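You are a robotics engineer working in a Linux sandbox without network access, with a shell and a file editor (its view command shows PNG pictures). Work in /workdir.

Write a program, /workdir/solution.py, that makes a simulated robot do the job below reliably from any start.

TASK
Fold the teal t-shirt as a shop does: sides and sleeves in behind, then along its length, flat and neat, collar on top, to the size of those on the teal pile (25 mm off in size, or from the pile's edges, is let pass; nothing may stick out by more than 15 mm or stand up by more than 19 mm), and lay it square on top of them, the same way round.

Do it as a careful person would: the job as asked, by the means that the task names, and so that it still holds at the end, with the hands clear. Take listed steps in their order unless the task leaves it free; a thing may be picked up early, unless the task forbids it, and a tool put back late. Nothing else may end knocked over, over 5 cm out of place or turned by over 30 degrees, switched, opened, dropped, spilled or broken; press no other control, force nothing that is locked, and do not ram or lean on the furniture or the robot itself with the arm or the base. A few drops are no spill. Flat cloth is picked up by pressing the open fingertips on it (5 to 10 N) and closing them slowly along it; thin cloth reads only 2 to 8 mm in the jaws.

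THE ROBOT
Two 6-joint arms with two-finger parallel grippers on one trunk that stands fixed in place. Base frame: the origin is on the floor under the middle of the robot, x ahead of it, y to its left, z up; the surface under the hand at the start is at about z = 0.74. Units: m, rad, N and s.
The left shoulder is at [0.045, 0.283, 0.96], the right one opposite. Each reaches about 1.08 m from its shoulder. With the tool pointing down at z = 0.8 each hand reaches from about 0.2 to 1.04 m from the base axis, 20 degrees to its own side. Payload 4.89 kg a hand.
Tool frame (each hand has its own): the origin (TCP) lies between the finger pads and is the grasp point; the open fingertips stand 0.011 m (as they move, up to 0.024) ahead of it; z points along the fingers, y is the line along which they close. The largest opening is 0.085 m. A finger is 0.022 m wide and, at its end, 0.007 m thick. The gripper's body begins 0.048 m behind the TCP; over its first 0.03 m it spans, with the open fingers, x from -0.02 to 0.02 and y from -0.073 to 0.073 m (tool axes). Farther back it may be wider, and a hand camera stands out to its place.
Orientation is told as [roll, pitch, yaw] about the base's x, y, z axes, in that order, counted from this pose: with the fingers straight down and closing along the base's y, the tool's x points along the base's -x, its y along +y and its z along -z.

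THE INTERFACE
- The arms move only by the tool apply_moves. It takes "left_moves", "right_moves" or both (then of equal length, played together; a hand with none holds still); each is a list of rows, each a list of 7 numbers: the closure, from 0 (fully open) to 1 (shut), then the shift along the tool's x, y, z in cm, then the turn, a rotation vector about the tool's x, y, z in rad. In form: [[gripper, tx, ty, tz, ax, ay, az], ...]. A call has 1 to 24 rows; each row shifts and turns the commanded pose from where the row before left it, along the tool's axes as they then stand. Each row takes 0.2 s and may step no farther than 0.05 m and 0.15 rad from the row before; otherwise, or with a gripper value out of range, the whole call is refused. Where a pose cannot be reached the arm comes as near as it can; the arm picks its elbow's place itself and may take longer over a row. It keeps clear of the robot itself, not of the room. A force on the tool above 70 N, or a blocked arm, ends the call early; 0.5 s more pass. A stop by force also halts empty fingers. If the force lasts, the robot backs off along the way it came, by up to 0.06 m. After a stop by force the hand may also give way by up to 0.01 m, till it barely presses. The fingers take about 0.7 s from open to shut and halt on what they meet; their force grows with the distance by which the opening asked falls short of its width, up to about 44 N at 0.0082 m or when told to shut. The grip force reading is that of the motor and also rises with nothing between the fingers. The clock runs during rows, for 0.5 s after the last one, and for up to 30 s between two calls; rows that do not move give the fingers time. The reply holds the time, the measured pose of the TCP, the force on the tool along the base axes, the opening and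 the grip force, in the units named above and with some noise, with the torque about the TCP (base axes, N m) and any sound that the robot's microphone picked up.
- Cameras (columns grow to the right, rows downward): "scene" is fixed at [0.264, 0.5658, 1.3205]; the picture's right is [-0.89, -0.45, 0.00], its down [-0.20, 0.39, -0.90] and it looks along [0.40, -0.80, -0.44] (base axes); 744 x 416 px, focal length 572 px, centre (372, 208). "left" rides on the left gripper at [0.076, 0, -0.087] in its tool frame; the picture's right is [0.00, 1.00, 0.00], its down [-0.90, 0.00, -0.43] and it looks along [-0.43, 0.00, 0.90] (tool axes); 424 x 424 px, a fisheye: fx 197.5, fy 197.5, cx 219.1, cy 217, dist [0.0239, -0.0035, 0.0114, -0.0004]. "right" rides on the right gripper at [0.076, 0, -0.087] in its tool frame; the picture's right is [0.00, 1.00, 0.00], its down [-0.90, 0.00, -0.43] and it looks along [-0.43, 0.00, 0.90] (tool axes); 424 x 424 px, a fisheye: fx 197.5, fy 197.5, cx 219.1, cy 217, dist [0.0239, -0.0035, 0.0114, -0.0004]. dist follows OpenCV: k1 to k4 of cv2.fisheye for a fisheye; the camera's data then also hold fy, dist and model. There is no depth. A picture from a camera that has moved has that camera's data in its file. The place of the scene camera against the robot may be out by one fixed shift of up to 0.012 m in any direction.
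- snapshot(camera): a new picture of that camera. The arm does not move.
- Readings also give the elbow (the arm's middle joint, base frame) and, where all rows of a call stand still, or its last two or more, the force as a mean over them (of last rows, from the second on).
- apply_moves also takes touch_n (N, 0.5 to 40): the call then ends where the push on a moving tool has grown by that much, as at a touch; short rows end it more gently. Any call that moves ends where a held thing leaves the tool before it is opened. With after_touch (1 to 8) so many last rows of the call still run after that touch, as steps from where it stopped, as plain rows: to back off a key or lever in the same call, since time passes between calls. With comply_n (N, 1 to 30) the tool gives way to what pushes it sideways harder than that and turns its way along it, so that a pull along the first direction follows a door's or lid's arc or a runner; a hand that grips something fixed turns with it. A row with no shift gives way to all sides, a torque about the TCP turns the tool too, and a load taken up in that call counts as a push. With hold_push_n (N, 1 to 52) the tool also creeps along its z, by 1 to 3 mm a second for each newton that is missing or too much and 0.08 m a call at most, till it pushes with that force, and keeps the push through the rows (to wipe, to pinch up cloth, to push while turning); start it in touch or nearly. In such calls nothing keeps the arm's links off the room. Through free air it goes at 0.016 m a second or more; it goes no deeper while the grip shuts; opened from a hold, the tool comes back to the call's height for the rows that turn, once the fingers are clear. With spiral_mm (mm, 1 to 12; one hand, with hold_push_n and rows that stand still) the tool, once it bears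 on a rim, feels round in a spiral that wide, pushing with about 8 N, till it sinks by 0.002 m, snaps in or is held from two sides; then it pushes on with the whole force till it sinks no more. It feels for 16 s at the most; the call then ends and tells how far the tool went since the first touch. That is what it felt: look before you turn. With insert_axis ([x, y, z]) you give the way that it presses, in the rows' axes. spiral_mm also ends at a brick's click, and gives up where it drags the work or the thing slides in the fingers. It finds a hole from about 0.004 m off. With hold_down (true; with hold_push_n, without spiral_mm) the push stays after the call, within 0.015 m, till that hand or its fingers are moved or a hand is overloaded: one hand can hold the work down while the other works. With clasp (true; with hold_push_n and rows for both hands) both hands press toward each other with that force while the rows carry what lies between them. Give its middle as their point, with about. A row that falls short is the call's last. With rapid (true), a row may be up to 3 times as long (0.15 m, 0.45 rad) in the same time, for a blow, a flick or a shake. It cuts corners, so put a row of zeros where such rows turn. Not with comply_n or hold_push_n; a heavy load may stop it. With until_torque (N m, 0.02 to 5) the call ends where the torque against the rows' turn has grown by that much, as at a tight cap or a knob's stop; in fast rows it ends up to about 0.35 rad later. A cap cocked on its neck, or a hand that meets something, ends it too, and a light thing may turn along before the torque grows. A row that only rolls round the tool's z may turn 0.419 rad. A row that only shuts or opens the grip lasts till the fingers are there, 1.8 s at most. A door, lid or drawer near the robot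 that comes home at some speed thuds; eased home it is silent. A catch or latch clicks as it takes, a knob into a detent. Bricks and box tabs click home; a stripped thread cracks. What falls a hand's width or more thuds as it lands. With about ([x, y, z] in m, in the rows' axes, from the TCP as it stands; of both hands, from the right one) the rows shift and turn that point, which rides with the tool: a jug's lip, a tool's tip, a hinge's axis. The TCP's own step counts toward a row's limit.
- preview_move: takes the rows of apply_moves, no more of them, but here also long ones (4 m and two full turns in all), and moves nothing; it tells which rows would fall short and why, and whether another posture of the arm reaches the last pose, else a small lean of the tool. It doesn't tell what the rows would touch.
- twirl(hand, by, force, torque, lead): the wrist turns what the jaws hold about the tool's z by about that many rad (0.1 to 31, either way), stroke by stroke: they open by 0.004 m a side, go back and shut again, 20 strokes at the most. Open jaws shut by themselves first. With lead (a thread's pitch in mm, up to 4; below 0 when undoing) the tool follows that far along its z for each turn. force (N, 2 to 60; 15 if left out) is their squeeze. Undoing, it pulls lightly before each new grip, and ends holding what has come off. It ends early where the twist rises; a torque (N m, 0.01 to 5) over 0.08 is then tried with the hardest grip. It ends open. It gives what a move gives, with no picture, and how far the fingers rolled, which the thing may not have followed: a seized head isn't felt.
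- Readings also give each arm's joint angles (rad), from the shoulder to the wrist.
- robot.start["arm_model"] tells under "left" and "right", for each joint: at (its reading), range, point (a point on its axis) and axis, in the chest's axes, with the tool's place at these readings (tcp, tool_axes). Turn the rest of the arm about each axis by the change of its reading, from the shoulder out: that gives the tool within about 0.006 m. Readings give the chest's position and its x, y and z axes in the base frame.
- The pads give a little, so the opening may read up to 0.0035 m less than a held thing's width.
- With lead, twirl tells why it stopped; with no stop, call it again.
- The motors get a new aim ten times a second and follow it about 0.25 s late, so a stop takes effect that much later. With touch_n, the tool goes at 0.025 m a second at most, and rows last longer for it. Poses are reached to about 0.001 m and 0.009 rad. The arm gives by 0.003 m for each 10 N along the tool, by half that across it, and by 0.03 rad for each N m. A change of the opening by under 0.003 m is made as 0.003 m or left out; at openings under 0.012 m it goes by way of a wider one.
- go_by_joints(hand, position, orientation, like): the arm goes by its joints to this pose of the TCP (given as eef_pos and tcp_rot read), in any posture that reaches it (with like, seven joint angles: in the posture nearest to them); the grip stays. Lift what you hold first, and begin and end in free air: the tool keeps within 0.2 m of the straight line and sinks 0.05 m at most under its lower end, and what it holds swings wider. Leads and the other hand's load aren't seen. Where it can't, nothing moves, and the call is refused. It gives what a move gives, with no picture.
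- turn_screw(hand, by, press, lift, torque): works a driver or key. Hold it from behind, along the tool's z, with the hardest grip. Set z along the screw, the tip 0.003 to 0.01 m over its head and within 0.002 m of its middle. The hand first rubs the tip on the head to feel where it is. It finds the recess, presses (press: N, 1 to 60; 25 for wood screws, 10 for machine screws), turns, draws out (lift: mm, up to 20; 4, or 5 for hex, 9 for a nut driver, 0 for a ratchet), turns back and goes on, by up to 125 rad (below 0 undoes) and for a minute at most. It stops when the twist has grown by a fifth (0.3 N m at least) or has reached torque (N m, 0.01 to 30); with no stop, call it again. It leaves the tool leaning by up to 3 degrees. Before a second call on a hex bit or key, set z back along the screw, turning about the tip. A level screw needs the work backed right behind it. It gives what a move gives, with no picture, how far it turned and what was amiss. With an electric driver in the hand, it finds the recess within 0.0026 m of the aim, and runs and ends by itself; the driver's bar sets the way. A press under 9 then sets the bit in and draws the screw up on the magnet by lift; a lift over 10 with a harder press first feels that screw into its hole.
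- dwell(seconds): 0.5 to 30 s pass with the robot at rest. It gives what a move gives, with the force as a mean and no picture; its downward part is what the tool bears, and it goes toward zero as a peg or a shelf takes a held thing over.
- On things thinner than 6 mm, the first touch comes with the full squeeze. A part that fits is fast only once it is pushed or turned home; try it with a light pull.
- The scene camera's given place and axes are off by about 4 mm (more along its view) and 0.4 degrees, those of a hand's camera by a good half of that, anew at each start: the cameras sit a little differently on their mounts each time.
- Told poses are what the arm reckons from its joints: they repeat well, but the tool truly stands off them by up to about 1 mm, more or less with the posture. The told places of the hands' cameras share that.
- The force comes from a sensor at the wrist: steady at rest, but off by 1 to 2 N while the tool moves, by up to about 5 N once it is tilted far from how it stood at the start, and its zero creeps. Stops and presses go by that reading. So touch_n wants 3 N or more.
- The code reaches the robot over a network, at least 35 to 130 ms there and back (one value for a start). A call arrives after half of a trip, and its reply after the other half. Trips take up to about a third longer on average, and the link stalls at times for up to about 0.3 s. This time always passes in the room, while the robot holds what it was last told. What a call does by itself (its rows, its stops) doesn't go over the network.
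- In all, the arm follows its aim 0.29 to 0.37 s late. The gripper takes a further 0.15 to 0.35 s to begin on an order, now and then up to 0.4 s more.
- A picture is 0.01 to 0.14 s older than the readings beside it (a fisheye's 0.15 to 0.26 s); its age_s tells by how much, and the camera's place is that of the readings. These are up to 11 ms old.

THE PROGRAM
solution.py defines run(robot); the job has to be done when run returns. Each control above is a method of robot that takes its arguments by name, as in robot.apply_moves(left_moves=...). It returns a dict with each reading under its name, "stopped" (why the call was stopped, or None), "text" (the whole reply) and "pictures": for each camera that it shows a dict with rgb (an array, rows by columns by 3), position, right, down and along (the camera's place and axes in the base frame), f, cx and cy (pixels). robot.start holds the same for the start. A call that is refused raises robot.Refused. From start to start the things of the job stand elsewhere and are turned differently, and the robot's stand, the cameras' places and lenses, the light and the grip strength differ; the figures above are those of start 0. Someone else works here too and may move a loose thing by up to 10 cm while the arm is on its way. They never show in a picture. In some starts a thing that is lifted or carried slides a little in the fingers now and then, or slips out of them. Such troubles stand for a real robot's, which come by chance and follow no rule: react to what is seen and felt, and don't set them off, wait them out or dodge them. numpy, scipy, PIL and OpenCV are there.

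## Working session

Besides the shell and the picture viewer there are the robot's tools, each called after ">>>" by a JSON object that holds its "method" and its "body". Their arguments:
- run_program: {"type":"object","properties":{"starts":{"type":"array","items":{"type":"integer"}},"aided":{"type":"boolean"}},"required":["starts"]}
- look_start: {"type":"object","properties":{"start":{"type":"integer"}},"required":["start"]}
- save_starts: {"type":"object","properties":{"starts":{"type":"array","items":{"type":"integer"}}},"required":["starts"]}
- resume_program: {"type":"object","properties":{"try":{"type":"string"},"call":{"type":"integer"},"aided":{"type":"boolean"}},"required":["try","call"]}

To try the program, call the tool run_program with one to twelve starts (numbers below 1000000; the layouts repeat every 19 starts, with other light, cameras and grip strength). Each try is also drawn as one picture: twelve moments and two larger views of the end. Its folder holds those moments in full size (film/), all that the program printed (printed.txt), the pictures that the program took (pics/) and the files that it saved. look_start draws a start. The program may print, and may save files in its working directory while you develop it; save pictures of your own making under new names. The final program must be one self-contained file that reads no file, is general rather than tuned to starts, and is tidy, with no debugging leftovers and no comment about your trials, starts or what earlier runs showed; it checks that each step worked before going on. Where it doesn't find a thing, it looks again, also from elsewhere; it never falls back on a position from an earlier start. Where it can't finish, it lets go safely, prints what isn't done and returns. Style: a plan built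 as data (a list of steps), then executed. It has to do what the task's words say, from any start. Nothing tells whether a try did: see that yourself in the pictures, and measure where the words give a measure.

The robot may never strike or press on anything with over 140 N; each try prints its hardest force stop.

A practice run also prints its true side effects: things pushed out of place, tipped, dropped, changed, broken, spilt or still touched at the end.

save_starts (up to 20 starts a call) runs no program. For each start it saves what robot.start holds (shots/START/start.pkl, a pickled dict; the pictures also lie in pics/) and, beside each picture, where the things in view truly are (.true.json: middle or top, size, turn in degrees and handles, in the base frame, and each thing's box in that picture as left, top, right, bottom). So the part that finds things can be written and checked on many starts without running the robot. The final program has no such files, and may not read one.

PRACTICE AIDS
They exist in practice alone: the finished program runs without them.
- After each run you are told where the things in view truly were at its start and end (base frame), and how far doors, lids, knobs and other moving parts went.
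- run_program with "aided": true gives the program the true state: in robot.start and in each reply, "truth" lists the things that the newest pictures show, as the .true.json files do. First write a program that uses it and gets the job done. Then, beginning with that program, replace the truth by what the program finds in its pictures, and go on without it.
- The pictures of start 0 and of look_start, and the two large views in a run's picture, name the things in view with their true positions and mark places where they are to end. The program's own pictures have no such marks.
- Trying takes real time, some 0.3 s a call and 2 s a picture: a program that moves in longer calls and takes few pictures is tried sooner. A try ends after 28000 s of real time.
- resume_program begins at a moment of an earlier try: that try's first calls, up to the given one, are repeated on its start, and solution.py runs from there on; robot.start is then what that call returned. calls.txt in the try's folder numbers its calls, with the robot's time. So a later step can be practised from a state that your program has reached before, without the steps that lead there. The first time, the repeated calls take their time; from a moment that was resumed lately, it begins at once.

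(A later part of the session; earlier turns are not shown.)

View /workdir/tmp/a.png

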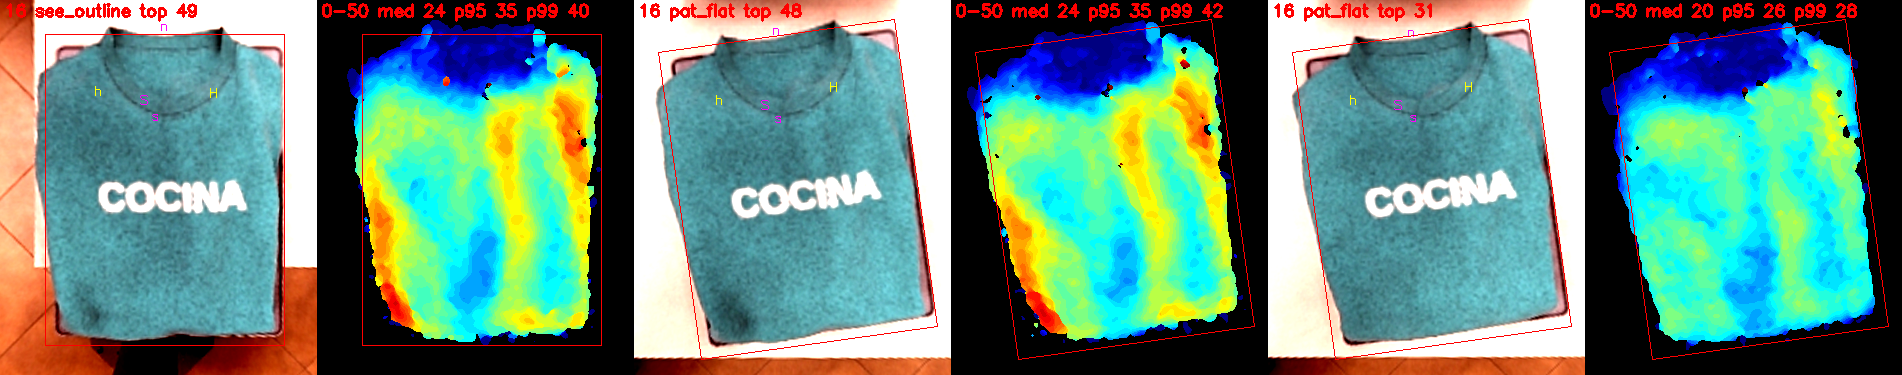

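```bash
cd /workdir; wc -l fin/*.py; cat mk; cat fin/a_geom.py fin/b_arms.py
```

```text
   85 fin/a_geom.py
  238 fin/b_arms.py
  285 fin/c_sight.py
  458 fin/d_job.py
   81 fin/dev.py
   17 fin/x1.py
   22 fin/x2.py
 1186 total
#!/bin/bash
cd /workdir; cat fin/a_geom.py fin/b_arms.py fin/c_sight.py > tmp/vis.py; cat tmp/vis.py fin/d_job.py > solution.py
[ -n "$1" ] && cat fin/dev.py fin/$1.py >> solution.py
python3 -c "import ast;ast.parse(open('solution.py').read())"
"""Folds the teal t-shirt as a shop does and lays it on the teal pile.

The shirt is taken from the basket, shaken out with both hands and laid flat, face up.  Each side
is tucked in behind by lifting the shirt along the fold and laying it down again.  The strip is
then lifted across its length and laid on the pile.  The basket and the tray under the pile are
slid about to make room and to bring the pile within reach of both hands, and are put back.
"""
from collections import namedtuple
from itertools import combinations

import cv2
import numpy as np
from scipy.spatial.transform import Rotation

HANDS = ("left", "right")
OTHER = {"left": "right", "right": "left"}
SIDE = {"left": 1.0, "right": -1.0}
UP = np.array([0.0, 0.0, 1.0])
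FINGERS_DOWN = np.diag([-1.0, 1.0, -1.0])
OPEN = 0.085
STIFFNESS = 2700.0

TABLE = 0.74
TABLE_NEAR, TABLE_LEFT = 0.39, 0.125
TRAY_SIZE = np.array([0.402, 0.315])
PILE_SIZE, PILE_TOP = np.array([0.372, 0.286]), TABLE + 0.043
BASKET_SIZE, BASKET_TOP = np.array([0.29, 0.22]), TABLE + 0.085


class Setback(Exception):
    """A step did not work."""


def expect(condition, complaint):
    if not condition:
        raise Setback(complaint)


# ---------------------------------------------------------------- geometry

def norm(v):
    return np.linalg.norm(v, axis=-1)


def unit(v):
    return np.asarray(v, float) / (norm(v) + 1e-12)


def heading(angle):
    return np.array([np.cos(angle), np.sin(angle)])


def angle_of(v):
    return float(np.arctan2(v[1], v[0]))


def left_of(v):
    return np.array([-v[1], v[0]])


def wrap(angle, period=2 * np.pi):
    return (angle + period / 2) % period - period / 2


def at(xy, z):
    return np.array([xy[0], xy[1], z], float)


class Frame:
    """A place and a heading on the table: u runs along the heading, v to its left."""

    def __init__(self, origin, angle):
        self.origin, self.angle = np.asarray(origin, float)[:2], float(angle)
        self.axes = np.stack([heading(angle), left_of(heading(angle))])

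    def xy(self, uv):
        return self.origin + np.asarray(uv, float) @ self.axes

    def uv(self, xy):
        return (np.asarray(xy, float)[..., :2] - self.origin) @ self.axes.T

    def near(self, other, distance, angle):
        return norm(self.origin - other.origin) < distance and abs(wrap(self.angle - other.angle)) < angle


# ---------------------------------------------------------------- arms

def tool(yaw, lean=(0.0, 0.0)):
    """Fingers down and turned by yaw, then leant so that they point along the level vector `lean` (rad)."""
    return (Rotation.from_rotvec(-at(left_of(lean), 0.0)) * Rotation.from_rotvec(yaw * UP)).as_matrix() @ FINGERS_DOWN


def tip_ahead(gap):
    """How far the fingertips, which swing on links, stand ahead of the TCP at this opening."""
    return np.sqrt(0.0572 ** 2 - (gap / 2 - 0.0053) ** 2) - 0.0332


# Where a hand is to be at the end of a leg: the place of its fingertips, their gap, its yaw and its
# lean.  What is left out stays as it is; unless `exact`, the hand leans further if the reach needs it.
To = namedtuple("To", "tip gap yaw lean exact", defaults=(None, None, None, (0.0, 0.0), False))


class Arm:
    """One arm: its commanded pose and what it can reach."""

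    def __init__(self, name, start):
        model = start["arm_model"][name]
        joints = np.array(model["point"]) + start["chest position"]
        tcp = np.array(model["tcp"]) + start["chest position"]
        normal = unit(model["axis"][1])
        flat = joints - np.outer(joints @ normal, normal)
        self.name = name
        self.base = joints[0]
        self.span = norm(flat[3] - flat[1]) + norm(flat[4] - flat[3])
        self.offset = (joints[5] - joints[0]) @ normal
        self.wrist = abs((joints[6] - joints[5]) @ model["axis"][5])
        self.hand = abs((tcp - joints[5]) @ model["axis"][6])
        self.gap, self.yaw = OPEN, 0.0
        self.sync(start)

    def sync(self, reading):
        self.pos = np.array(reading[self.name + "_eef_pos"], float)
        turn = Rotation.from_euler("xyz", reading[self.name + "_tcp_rot"])
        self.rot = turn.as_matrix() @ FINGERS_DOWN
        self.yaw += wrap(2 * np.arctan2(*turn.as_quat()[2:]) - self.yaw)

    @property
    def tip(self):
        return self.pos + tip_ahead(self.gap) * self.rot[:, 2]

    @property
    def lean(self):
        return unit(self.rot[:2, 2]) * np.arccos(np.clip(-self.rot[2, 2], -1.0, 1.0))

    def shifted(self, by, gap=None):
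        return To(self.tip + by, gap, self.yaw, self.lean, True)

    def bearing(self, point):
        return angle_of(np.asarray(point)[:2] - self.base[:2])

    def slack(self, tip, rot):
        """By how much the arm is longer than this pose needs."""
        centre = tip - (self.hand + 0.02) * rot[:, 2] - self.base
        plane = angle_of(centre) - np.arcsin(np.clip(self.offset / norm(centre[:2]), -1.0, 1.0))
        normal = at(left_of(heading(plane)), 0.0)
        return self.span - norm(centre - self.offset * normal - self.wrist * unit(np.cross(rot[:, 2], normal)))

    def within_reach(self, tip, yaw, lean):
        """The tool with the least further lean that reaches this place with ease."""
        options = []
        for more in np.arange(0.0, 1.9, 0.05):
            rot = tool(yaw, np.asarray(lean) + more * heading(self.bearing(tip)))
            options.append((self.slack(tip, rot), rot))
            if options[-1][0] > 0.016:
                break
        return max(options, key=lambda option: option[0])[1]

    def level(self, point, closing):
        """Yaw and lean that set both fingertips on the table, closing along `closing` as nearly as the reach allows."""
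        bearing = self.bearing(point)
        wanted = bearing + wrap(angle_of(closing) - np.pi / 2 - bearing, np.pi)
        options = [(lean + abs(yaw - wanted) / 2, yaw, lean)
                   for yaw in np.linspace(wanted, bearing, 6) for lean in np.arange(0.0, 0.76, 0.05)]
        for _, yaw, lean in sorted(options):
            if self.slack(at(point, TABLE), tool(yaw, lean * heading(yaw))) > 0.008:
                return yaw, lean
        return bearing, 0.75

    def lean_for(self, point, yaw, wanted=0.0):
        """The lean about the closing line, nearest to the wanted one, that lets the fingertips reach the table here."""
        sign = np.sign(np.cos(yaw - self.bearing(point)))
        leans = wanted + sign * np.arange(0.0, 0.7, 0.05)
        return next((lean for lean in leans if self.slack(at(point, TABLE), tool(yaw, lean * heading(yaw))) > 0.008),
                    leans[-1])

    def aim(self, to):
        """Takes this aim as the commanded pose."""
        self.gap = self.gap if to.gap is None else to.gap
        if to.tip is not None:
            tip = np.asarray(to.tip, float)
            self.yaw = self.yaw if to.yaw is None else to.yaw
            self.rot = tool(self.yaw, to.lean) if to.exact else self.within_reach(tip, self.yaw, to.lean)
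            self.pos = tip - tip_ahead(self.gap) * self.rot[:, 2]


class Rig:
    """Both arms.  A leg is a dict with a `To` for each hand that moves, and with `step` (m a row) or `rows`."""

    def __init__(self, robot):
        self.robot = robot
        self.reading = robot.start
        self.arms = {name: Arm(name, robot.start) for name in HANDS}

    def rows(self, leg, whole=False):
        starts, count = {}, leg.get("rows", 1)
        for name, arm in self.arms.items():
            pos, rot, yaw = arm.pos, arm.rot, arm.yaw
            arm.aim(leg.get(name, To()))
            shift, turn = arm.pos - pos, Rotation.from_matrix(rot.T @ arm.rot).as_rotvec()
            if (rot @ turn)[2] * (arm.yaw - yaw) < -3.0:    # the short way round would wind up the wrist
                turn -= 2 * np.pi * unit(turn)
            starts[name] = rot, shift, turn
            count = max(count, int(np.ceil(max(norm(shift) / leg.get("step", 0.13), norm(turn) / 0.4) - 1e-6)))
        count = 1 if whole else count
        rows = {}
        for name, (rot, shift, turn) in starts.items():
            axes = rot @ Rotation.from_rotvec(np.outer(np.arange(count) / count, turn)).as_matrix()
            closure = float(np.clip(1 - self.arms[name].gap / OPEN, 0.0, 1.0))
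            rows[name] = [[closure, *(100 * shift @ a / count).tolist(), *(turn / count).tolist()] for a in axes]
        return rows

    def play(self, *legs, **options):
        """Plays the legs in as few calls as possible; tells whether the hands got to their end."""
        used = [name for name in HANDS if any(name in leg for leg in legs)]
        parts = [self.rows(leg) for leg in legs]
        rows = {name: [row for part in parts for row in part[name]] for name in used}
        arrived = True
        for first in range(0, len(rows[used[0]]), 24):
            batch = {name + "_moves": rows[name][first:first + 24] for name in used}
            sizes = np.concatenate(list(batch.values()))
            rapid = bool(norm(sizes[:, 1:4]).max() > 4.95 or norm(sizes[:, 4:]).max() > 0.149)
            self.reading = self.robot.apply_moves(**batch, **options, **({"rapid": True} if rapid else {}))
            arrived = not self.reading["stopped"] and "out of reach" not in self.reading["text"]
            if not arrived:
                break
        arrived = arrived and all(norm(self.reading[name + "_eef_pos"] - self.arms[name].pos) < 0.015 for name in used)
        if not arrived:
            for name in used:
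                self.arms[name].sync(self.reading)
        return arrived

    def move(self, *legs, **options):
        expect(self.play(*legs, **options), "a move was stopped or fell short")

    def reaches(self, *legs):
        """Whether the arms could play the legs, clear of each other."""
        kept = {name: dict(vars(arm)) for name, arm in self.arms.items()}
        parts = [self.rows(leg, whole=True) for leg in legs]
        for name, arm in self.arms.items():
            vars(arm).update(kept[name])
        reply = self.robot.preview_move(**{name + "_moves": [part[name][0] for part in parts] for name in HANDS})
        return "fall short" not in reply["text"]

    def holds(self, name, thickness=0.0007):
        return self.arms[name].gap == 0.0 and self.reading[name + "_finger_gap"] > thickness

    def carry(self, *legs):
        """Moves, and checks that each shut hand still holds its thing."""
        self.move(*legs)
        expect(all(self.holds(name) for name in HANDS if self.arms[name].gap == 0.0), "a hand lost its hold")

    def look(self, name, *legs):
        """Plays the legs, comes to rest and takes a picture with that hand's camera."""
        self.move(*legs, {name: To(), "rows": 2})
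        for arm in self.arms.values():
            arm.sync(self.reading)
        return View(self.robot.snapshot(camera=name)["pictures"][name])

    def pinch(self, spots, gap=0.05, press=8.0, floor=TABLE, feel=False):
        """Presses the open fingertips on the cloth and shuts them slowly along it.

        `spots` gives for each hand a point and a list of (yaw, lean), best first.  With `feel` the
        hand feels its way down, for cloth that lies in a bunch.
        """
        def leg(above, opening=gap, before=gap):
            ahead = tip_ahead(opening) - tip_ahead(before)
            return {name: To(tips[name] + above * UP + ahead * tool(yaw, lean * heading(yaw))[:, 2], opening,
                             yaw, lean * heading(yaw), above < 0.05) for name, (yaw, lean) in ways.items()}

        for choice in range(max(len(options) for _, options in spots.values())):
            ways = {name: options[min(choice, len(options) - 1)] for name, (_, options) in spots.items()}
            tips = {name: at(spots[name][0], floor + 0.009 * np.sin(abs(lean))) for name, (_, lean) in ways.items()}
            if self.reaches(leg(0.08), leg(0.04), leg(0.0)):
                break
        else:
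            raise Setback("the cloth lies out of reach")
        if feel:
            self.move(leg(0.08), leg(0.04))
            self.play(leg(0.0) | {"step": 0.01}, touch_n=6.0)
        else:
            self.move(leg(0.08), leg(0.015), leg(0.0), {name: To() for name in spots} | {"rows": 2})
        for name in spots:
            excess = self.reading[name + "_force"][2] - press
            tips[name] = self.arms[name].tip + np.clip(excess / STIFFNESS, -0.003, 0.008) * UP
        openings = np.linspace(gap, 0.0, int(gap / 0.012) + 1)
        self.play(*(leg(0.0, opening, before) for opening, before in zip(openings, [gap, *openings])))
        expect(all(self.holds(name) for name in spots), "a pinch took no cloth")

    def let_go(self, brush=(0.0, 0.0, 0.0)):
        """Opens both hands a little, brushes the gripped ridge over, and draws them up out of the cloth."""
        self.move(dict.fromkeys(HANDS, To(gap=0.025)))
        self.move(*({name: arm.shifted(brush + out * (2 * UP - arm.rot[:, 2])) for name, arm in self.arms.items()}
                    | {"step": 0.03} for out in (0.0, 0.02)))


class Bar:
    """Both hands as the ends of a bar.  At angle 0 it lies across the table with the left hand on the left."""

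    def __init__(self, rig):
        self.rig = rig
        left, right = (rig.arms[name].tip for name in HANDS)
        self.centre = (left + right)[:2] / 2
        self.width = norm(left - right)
        self.angle = wrap(angle_of(left - right) - np.pi / 2)
        self.twist = {name: rig.arms[name].yaw - self.angle for name in HANDS}
        self.leans = {name: Frame((0.0, 0.0), self.angle).uv(rig.arms[name].lean) for name in HANDS}

    def to(self, centre, z, angle=0.0, lean=0.0, keep=0.0, inward=0.0, step=0.05):
        """A leg.  The hands `keep` a share of the lean that they gripped with, and lean ahead and `inward`."""
        frame = Frame(centre, angle)
        return {name: To(at(frame.xy((0.0, SIDE[name] * self.width / 2)), z), None, angle + self.twist[name],
                         (keep * self.leans[name] + (lean, -SIDE[name] * inward)) @ frame.axes)
                for name in HANDS} | {"step": step}

    def stretch(self, most, ease):
        """Draws the hands apart till the cloth pulls; from then on they keep `ease` closer than that."""
        left, right = (self.rig.arms[name] for name in HANDS)
        apart = unit(left.tip - right.tip) * most / 2
        self.rig.play({"left": left.shifted(apart), "right": right.shifted(-apart), "step": 0.01}, touch_n=4.0)
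        expect(all(self.rig.holds(name) for name in HANDS), "a hand lost its hold")
        self.width = norm(left.tip - right.tip) - ease
```

```bash
cd /workdir; cat fin/c_sight.py
```

```text
# ---------------------------------------------------------------- sight

CELL = 0.002
MAP_CORNER, MAP_CELLS = np.array([0.16, -1.2]), (550, 760)

# The left half of the flat shirt's outline; u runs from the middle of the hem to the collar.
HEM = [(0.0, 0.0), (0.0, 0.228)]
FLANK = [(0.0, 0.228), (0.39, 0.228)]
SLEEVE = [(0.40, 0.232), (0.383, 0.28), (0.504, 0.35), (0.607, 0.2)]
SHOULDER = [(0.607, 0.2), (0.655, 0.09), (0.674, 0.072), (0.663, 0.03), (0.662, 0.0)]
SHIRT_LENGTH = 0.674
LOGO_AT = 0.463


def outline(left=(), right=()):
    """Points and outward normals along left-hand lines, and along the mirror images of others."""
    points, normals = [], []
    for side, lines in ((1.0, left), (-1.0, right)):
        for line in map(np.array, lines):
            for a, b in zip(line, line[1:]):
                count = int(np.ceil(norm(b - a) / 0.015))
                points.extend((a + np.outer((np.arange(count) + 0.5) / count, b - a)) * [1.0, side])
                normals.extend([left_of(unit(b - a)) * [1.0, side]] * count)
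    return np.array(points), np.array(normals)


def box_outline(size):
    u, v = size / 2
    half = [(-u, 0.0), (-u, v), (u, v), (u, 0.0)]
    return outline([half], [half])


def pile_outline():
    u, v = PILE_SIZE / 2 - (0.002, 0.006)
    collar = u - 0.008
    half = [(-u, 0.0), (-u, v), (collar - 0.037, v)] + [(collar - SHIRT_LENGTH + a, b) for a, b in SHOULDER[1:]]
    return outline([half], [half])


def cells_of(xy):
    return np.rint((xy - MAP_CORNER) / CELL).astype(int)


def points_of(mask):
    return MAP_CORNER + CELL * np.argwhere(mask)


MAP_POINTS = points_of(np.ones(MAP_CELLS, bool))


def blurred(image, width):
    return cv2.GaussianBlur(image.astype(np.float32), (0, 0), width)


def is_teal(colours):
    r, g, b = cv2.split(blurred(colours, 0.8))
    return (r < 0.76 * np.minimum(g, b)) & (g > 25) & (np.abs(g - b) < 0.3 * g)


def locate(image, shape, guesses, shift, turn, band):
    """The frame, within shift and turn of a guess, in which the outline best parts high cells from low ones.

    Also tells how well it does, from 0 to 1.  An edge counts if it is within about `band` of the outline.
    """
    values = blurred(image, band / CELL / 2).ravel()
    points, normals = shape
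    stride = np.array([MAP_CELLS[1], 1])

    def search(guess, shift, turn, step):
        count, size = int(np.ceil(shift / step)), max(1, round(step / CELL))
        moves = size * np.mgrid[-count:count + 1, -count:count + 1].reshape(2, -1).T
        pivot, best = points.mean(0), (-1.0, guess)
        for angle in guess.angle + np.linspace(-turn, turn, 2 * int(np.ceil(turn * 0.2 / step)) + 1):
            frame = Frame(Frame(guess.xy(pivot), angle).xy(-pivot), angle)
            inner, outer = (values.take((moves @ stride)[:, None] + cells_of(frame.xy(points + out * normals)) @ stride,
                                        mode="clip") for out in (-band, band))
            scores = (inner - outer).mean(1)
            if scores.max() > best[0]:
                best = float(scores.max()), Frame(frame.origin + CELL * moves[scores.argmax()], angle)
        return best

    step = CELL * max(2, round(0.7 * band / CELL))
    rough = max((search(guess, shift, turn, step) for guess in guesses), key=lambda found: found[0],
                default=(0.0, None))[1]
    return (None, 0.0) if rough is None else search(rough, step, step / 0.2, CELL)[::-1]


def blobs(mask, least=0.01):
    """The connected parts of a mask that cover at least that many square metres, filled, the largest first."""
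    contours, _ = cv2.findContours(mask.astype(np.uint8), cv2.RETR_EXTERNAL, cv2.CHAIN_APPROX_NONE)
    contours = sorted((c for c in contours if cv2.contourArea(c) * CELL ** 2 > least), key=cv2.contourArea)
    return [cv2.drawContours(np.zeros(MAP_CELLS, np.uint8), [c], 0, 1, -1) > 0 for c in contours[::-1]]


def interior(mask):
    return points_of(cv2.distanceTransform(mask.astype(np.uint8), cv2.DIST_L2, 5) * CELL > 0.025)


def covered_by(frame, size):
    return np.all(np.abs(frame.uv(MAP_POINTS)) < np.asarray(size) / 2, axis=1).reshape(MAP_CELLS)


class View:
    """A picture of a hand's fisheye camera, read as a map of the table at any height."""

    def __init__(self, picture):
        self.picture = picture

    def sample(self, points):
        """The colours that the camera saw toward a grid of points."""
        p = self.picture
        rays = (points - p["position"]).astype(np.float32)
        x, y, z = (rays @ np.asarray(p[axis], np.float32) for axis in ("right", "down", "along"))
        radius = np.hypot(x, y) + 1e-9
        off_axis = np.arctan2(radius, z)
        bent = off_axis * np.polyval(np.float32([*p["dist"][::-1], 1.0]), off_axis ** 2) / radius
        columns, rows = p["cx"] + p["f"] * bent * x, p["cy"] + p["fy"] * bent * y
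        return cv2.remap(p["rgb"], np.float32(columns), np.float32(rows), cv2.INTER_CUBIC).astype(np.float32)

    def colours(self, z):
        return self.sample(np.column_stack([MAP_POINTS, np.full(len(MAP_POINTS), z)]).reshape(*MAP_CELLS, 3))

    def teal(self, z):
        return is_teal(self.colours(z))

    def basket(self, angle):
        r, g, b = cv2.split(blurred(self.colours(BASKET_TOP), 0.8))
        hulls = np.zeros(MAP_CELLS, np.uint8)
        guesses = []
        for blob in blobs((r > 1.5 * g) & (r > 2.1 * b) & (r > 45), 0.008):
            cv2.fillConvexPoly(hulls, cv2.convexHull(cv2.findNonZero(blob.astype(np.uint8))), 1)
            points = points_of(blob)
            guesses.append(Frame((points.min(0) + points.max(0)) / 2, angle))
        frame, score = locate(hulls, box_outline(BASKET_SIZE), guesses, 0.06, 1.0, 0.008)
        return frame if score > 0.4 else None

    def pile(self, last, top):
        teal = blobs(self.teal(top - 0.004), 0.04)
        guesses = [Frame(points_of(blob).mean(0), 0.0) for blob in teal] + ([last] if last else [])
        frame, score = locate(sum(teal, np.zeros(MAP_CELLS)), pile_outline(), guesses, 0.05, 0.8, 0.012)
        return frame if score > 0.45 else None

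    def shirt(self, pile):
        teal = self.teal(TABLE + 0.007) & ~covered_by(pile, TRAY_SIZE + 0.02)
        return next((Cloth(blob, teal) for blob in blobs(teal) if points_of(blob)[:, 0].max() > TABLE_NEAR), None)

    def weave(self, points):
        """The fine pattern of the teal cloth toward a grid of points, and where there is such cloth."""
        colours = self.sample(points)
        cloth = cv2.morphologyEx(is_teal(colours).astype(np.uint8), cv2.MORPH_CLOSE, np.ones((21, 21)))
        inner = cv2.erode(cloth, np.ones((5, 5))).astype(np.float32)

        def mean(image, width):
            return blurred(image * inner, width) / (blurred(inner, width) + 1e-4)

        light = np.log(colours.mean(2) + 5)
        pattern = (mean(light, 0.6) - mean(light, 2.5)) * inner
        return pattern / np.sqrt(mean(pattern ** 2, 2.5) + 1e-5), cloth


def relief(views, pile):
    """Places in the pile's frame and the height of the cloth over the pile there: where the views' weaves agree."""
    uv = np.stack(np.mgrid[-0.23:0.23:0.0012, -0.19:0.19:0.0012], axis=-1)
    xy, heights, scores = pile.xy(uv), np.arange(-0.009, 0.075, 0.0015), []
    for height in heights:
        points = np.dstack([xy, np.full(xy.shape[:2], PILE_TOP + height)])
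        patterns, cloths = zip(*(view.weave(points) for view in views))
        agreement = np.mean([a * b for a, b in combinations(patterns, 2)], axis=0)
        scores.append(blurred(agreement, 5.0) * np.min(cloths, axis=0))
    best = cv2.medianBlur(np.argmax(scores, axis=0).astype(np.uint8), 17)
    sure = np.take_along_axis(np.array(scores), best[None], axis=0)[0] > 0.15
    sure = cv2.erode(sure.astype(np.uint8), np.ones((5, 5))) > 0
    return uv[sure], heights[best[sure]]


class Packet:
    """The folded shirt on the pile, by three views from above; the second is from over its middle."""

    def __init__(self, views, pile):
        self.uv, self.heights = relief(views, pile)
        teal = [blob for blob in blobs(views[1].teal(PILE_TOP + 0.015)) if blob[tuple(cells_of(pile.origin))]]
        expect(teal and (self.heights > 0.008).sum() > 10000, "the shirt is not seen on the pile")
        self.outer = pile.uv(points_of(teal[0]))
        self.level, top = np.percentile(self.heights, (50, 99.7))
        self.rise = top - self.level
        self.low, self.high = np.percentile(self.uv, (2, 98), axis=0) + [(0.018, 0.0), (-0.035, 0.0)]

    def outline_faults(self):
        beyond = np.array([-self.outer.min(0), self.outer.max(0)]) - PILE_SIZE / 2
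        raised = np.percentile(self.uv[self.heights > self.level - 0.013], (1, 99), axis=0) * [[-1.0], [1.0]]
        short = PILE_SIZE / 2 - raised - [(0.013, 0.013), (0.04, 0.013)]
        rows = [self.outer[np.abs(self.outer[:, 0] - u) < 0.005, 1] for u in np.arange(-0.15, 0.15, 0.01)]
        sides = np.array([(-row.min(), row.max()) for row in rows if len(row)])
        checks = [(max(beyond.max(), short.max()) < 0.023, "an edge is off the pile's edge"),
                  (max(beyond.sum(0).max(), short.sum(0).max()) < 0.024, "its size is not the pile's"),
                  ((sides - np.median(sides, axis=0)).max() < 0.0155, "a part sticks out"),
                  (self.rise < 0.03, "it is bunched up")]
        return [fault for fine, fault in checks if not fine]

    def rim(self):
        """Places along the three folded edges."""
        us, vs = np.linspace(self.low[0], self.high[0], 5), np.linspace(self.low[1], self.high[1], 6)
        return [(u, vs[0]) for u in us[::-1]] + [(us[0], v) for v in vs[1:-1]] + [(u, vs[-1]) for u in us]

    def bumps(self):
        """The highest places, a fingertip's reach apart."""
        uv, heights, places = self.uv, self.heights, []
        while len(places) < 9 and heights.max(initial=0.0) > self.level + 0.007:
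            crest = uv[heights > heights.max() - 0.002]
            place = crest[np.argmin(norm(crest - np.median(crest, axis=0)))]
            places.append(np.clip(place, self.low, self.high))
            rest = np.any(np.abs(uv - place) > (0.035, 0.025), axis=1)
            uv, heights = uv[rest], heights[rest]
        return places


class Cloth:
    """The shirt as one view shows it on the table."""

    def __init__(self, mask, teal):
        self.mask = mask
        self.points = points_of(mask)
        self.centre = self.points.mean(0)
        self.print = points_of(mask & ~teal)

    def corner(self, rank, near=None):
        """The point on the table that ranks highest, and the way from it into the cloth."""
        usable = (self.points[:, 0] > TABLE_NEAR + 0.005) & (self.points[:, 1] < TABLE_LEFT - 0.005)
        if near is not None:
            usable &= norm(self.points - near) < 0.1
        points = self.points[usable]
        expect(len(points) > 12, "a corner of the shirt is missing")
        best = points[np.argsort(-rank(points))[:12]]
        point = best[norm(best - best[0]) < 0.03].mean(0)
        return point, unit(points[norm(points - point) < 0.05].mean(0) - point)

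    def span(self, frame, axis, offset):
        """From where to where the cloth covers the line that runs along one axis of the frame at this offset."""
        uv = frame.uv(self.points)
        along = uv[np.abs(uv[:, 1 - axis] - offset) < 0.004, axis]
        expect(len(along), "the shirt is not where it should be")
        return along.min(), along.max()

    def edge(self, frame, weights, offsets):
        """The straight line along the frame's u that fits a mix of the right and the left edge, and its misfit."""
        across = np.array([self.span(frame, 1, offset) for offset in offsets]) @ weights
        slope, start = np.polyfit(offsets, across, 1)
        return Frame(frame.xy((0.0, start)), frame.angle + np.arctan(slope)), np.ptp(across - slope * offsets)

    def shows_logo(self, frame):
        return np.all(np.abs(frame.uv(self.print) - (LOGO_AT, 0.0)) < (0.07, 0.12), axis=1).sum() * CELL ** 2 > 0.0008

    def find(self, shape, angle, turn, shift=0.14):
        """Where a part of the shirt's outline lies, and how well it fits."""
        guess = Frame(self.centre - 0.36 * heading(angle), angle)
        return locate(self.mask, shape, [guess], shift, turn, 0.02)

    def hem_corners(self):
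        """A corner for each hand, if the hem lies free on the far side."""
        lines = [HEM, [HEM[1], (0.25, HEM[1][1])]]
        frame, score = self.find(outline(lines, lines), np.pi, 0.4)
        return score > 0.72 and {name: self.corner(lambda p: frame.uv(p) @ (-1.0, -SIDE[name]),
                                                   frame.xy((0.0, -SIDE[name] * HEM[1][1]))) for name in HANDS}

    def sleeve_tips(self):
        """A tip for each hand, if the shoulders and a sleeve lie free on the far side."""
        fits = {name: self.find(outline(**{name: [SLEEVE, SHOULDER], OTHER[name]: [SHOULDER]}), -0.45 * SIDE[name], 0.65)
                for name in HANDS}
        free = max(HANDS, key=lambda name: fits[name][1])
        frame, score = fits[free]
        tip = frame.xy(np.multiply(SLEEVE[2], (1.0, SIDE[free])))
        return score > 0.71 and {name: self.corner(lambda p: frame.uv(p) @ (0.22, SIDE[name]), tip if name == free else None)
                                 for name in HANDS}

    def side_ends(self, arms):
        """The far corner and the near one that is most likely the other end of the hem, for hands that reach them."""
        def doubt(pair):
            length = norm(pair["left"][0] - pair["right"][0])
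            too_far = any(arms[name].level(*pair[name])[1] > 0.72 for name in HANDS)
            return abs(length - 0.4) + (length < 0.22) + 2 * too_far

        far = self.corner(lambda p: p[:, 0])
        return min(({name: self.corner(lambda p: p @ (-0.6, SIDE[name])), OTHER[name]: far} for name in HANDS), key=doubt)
```

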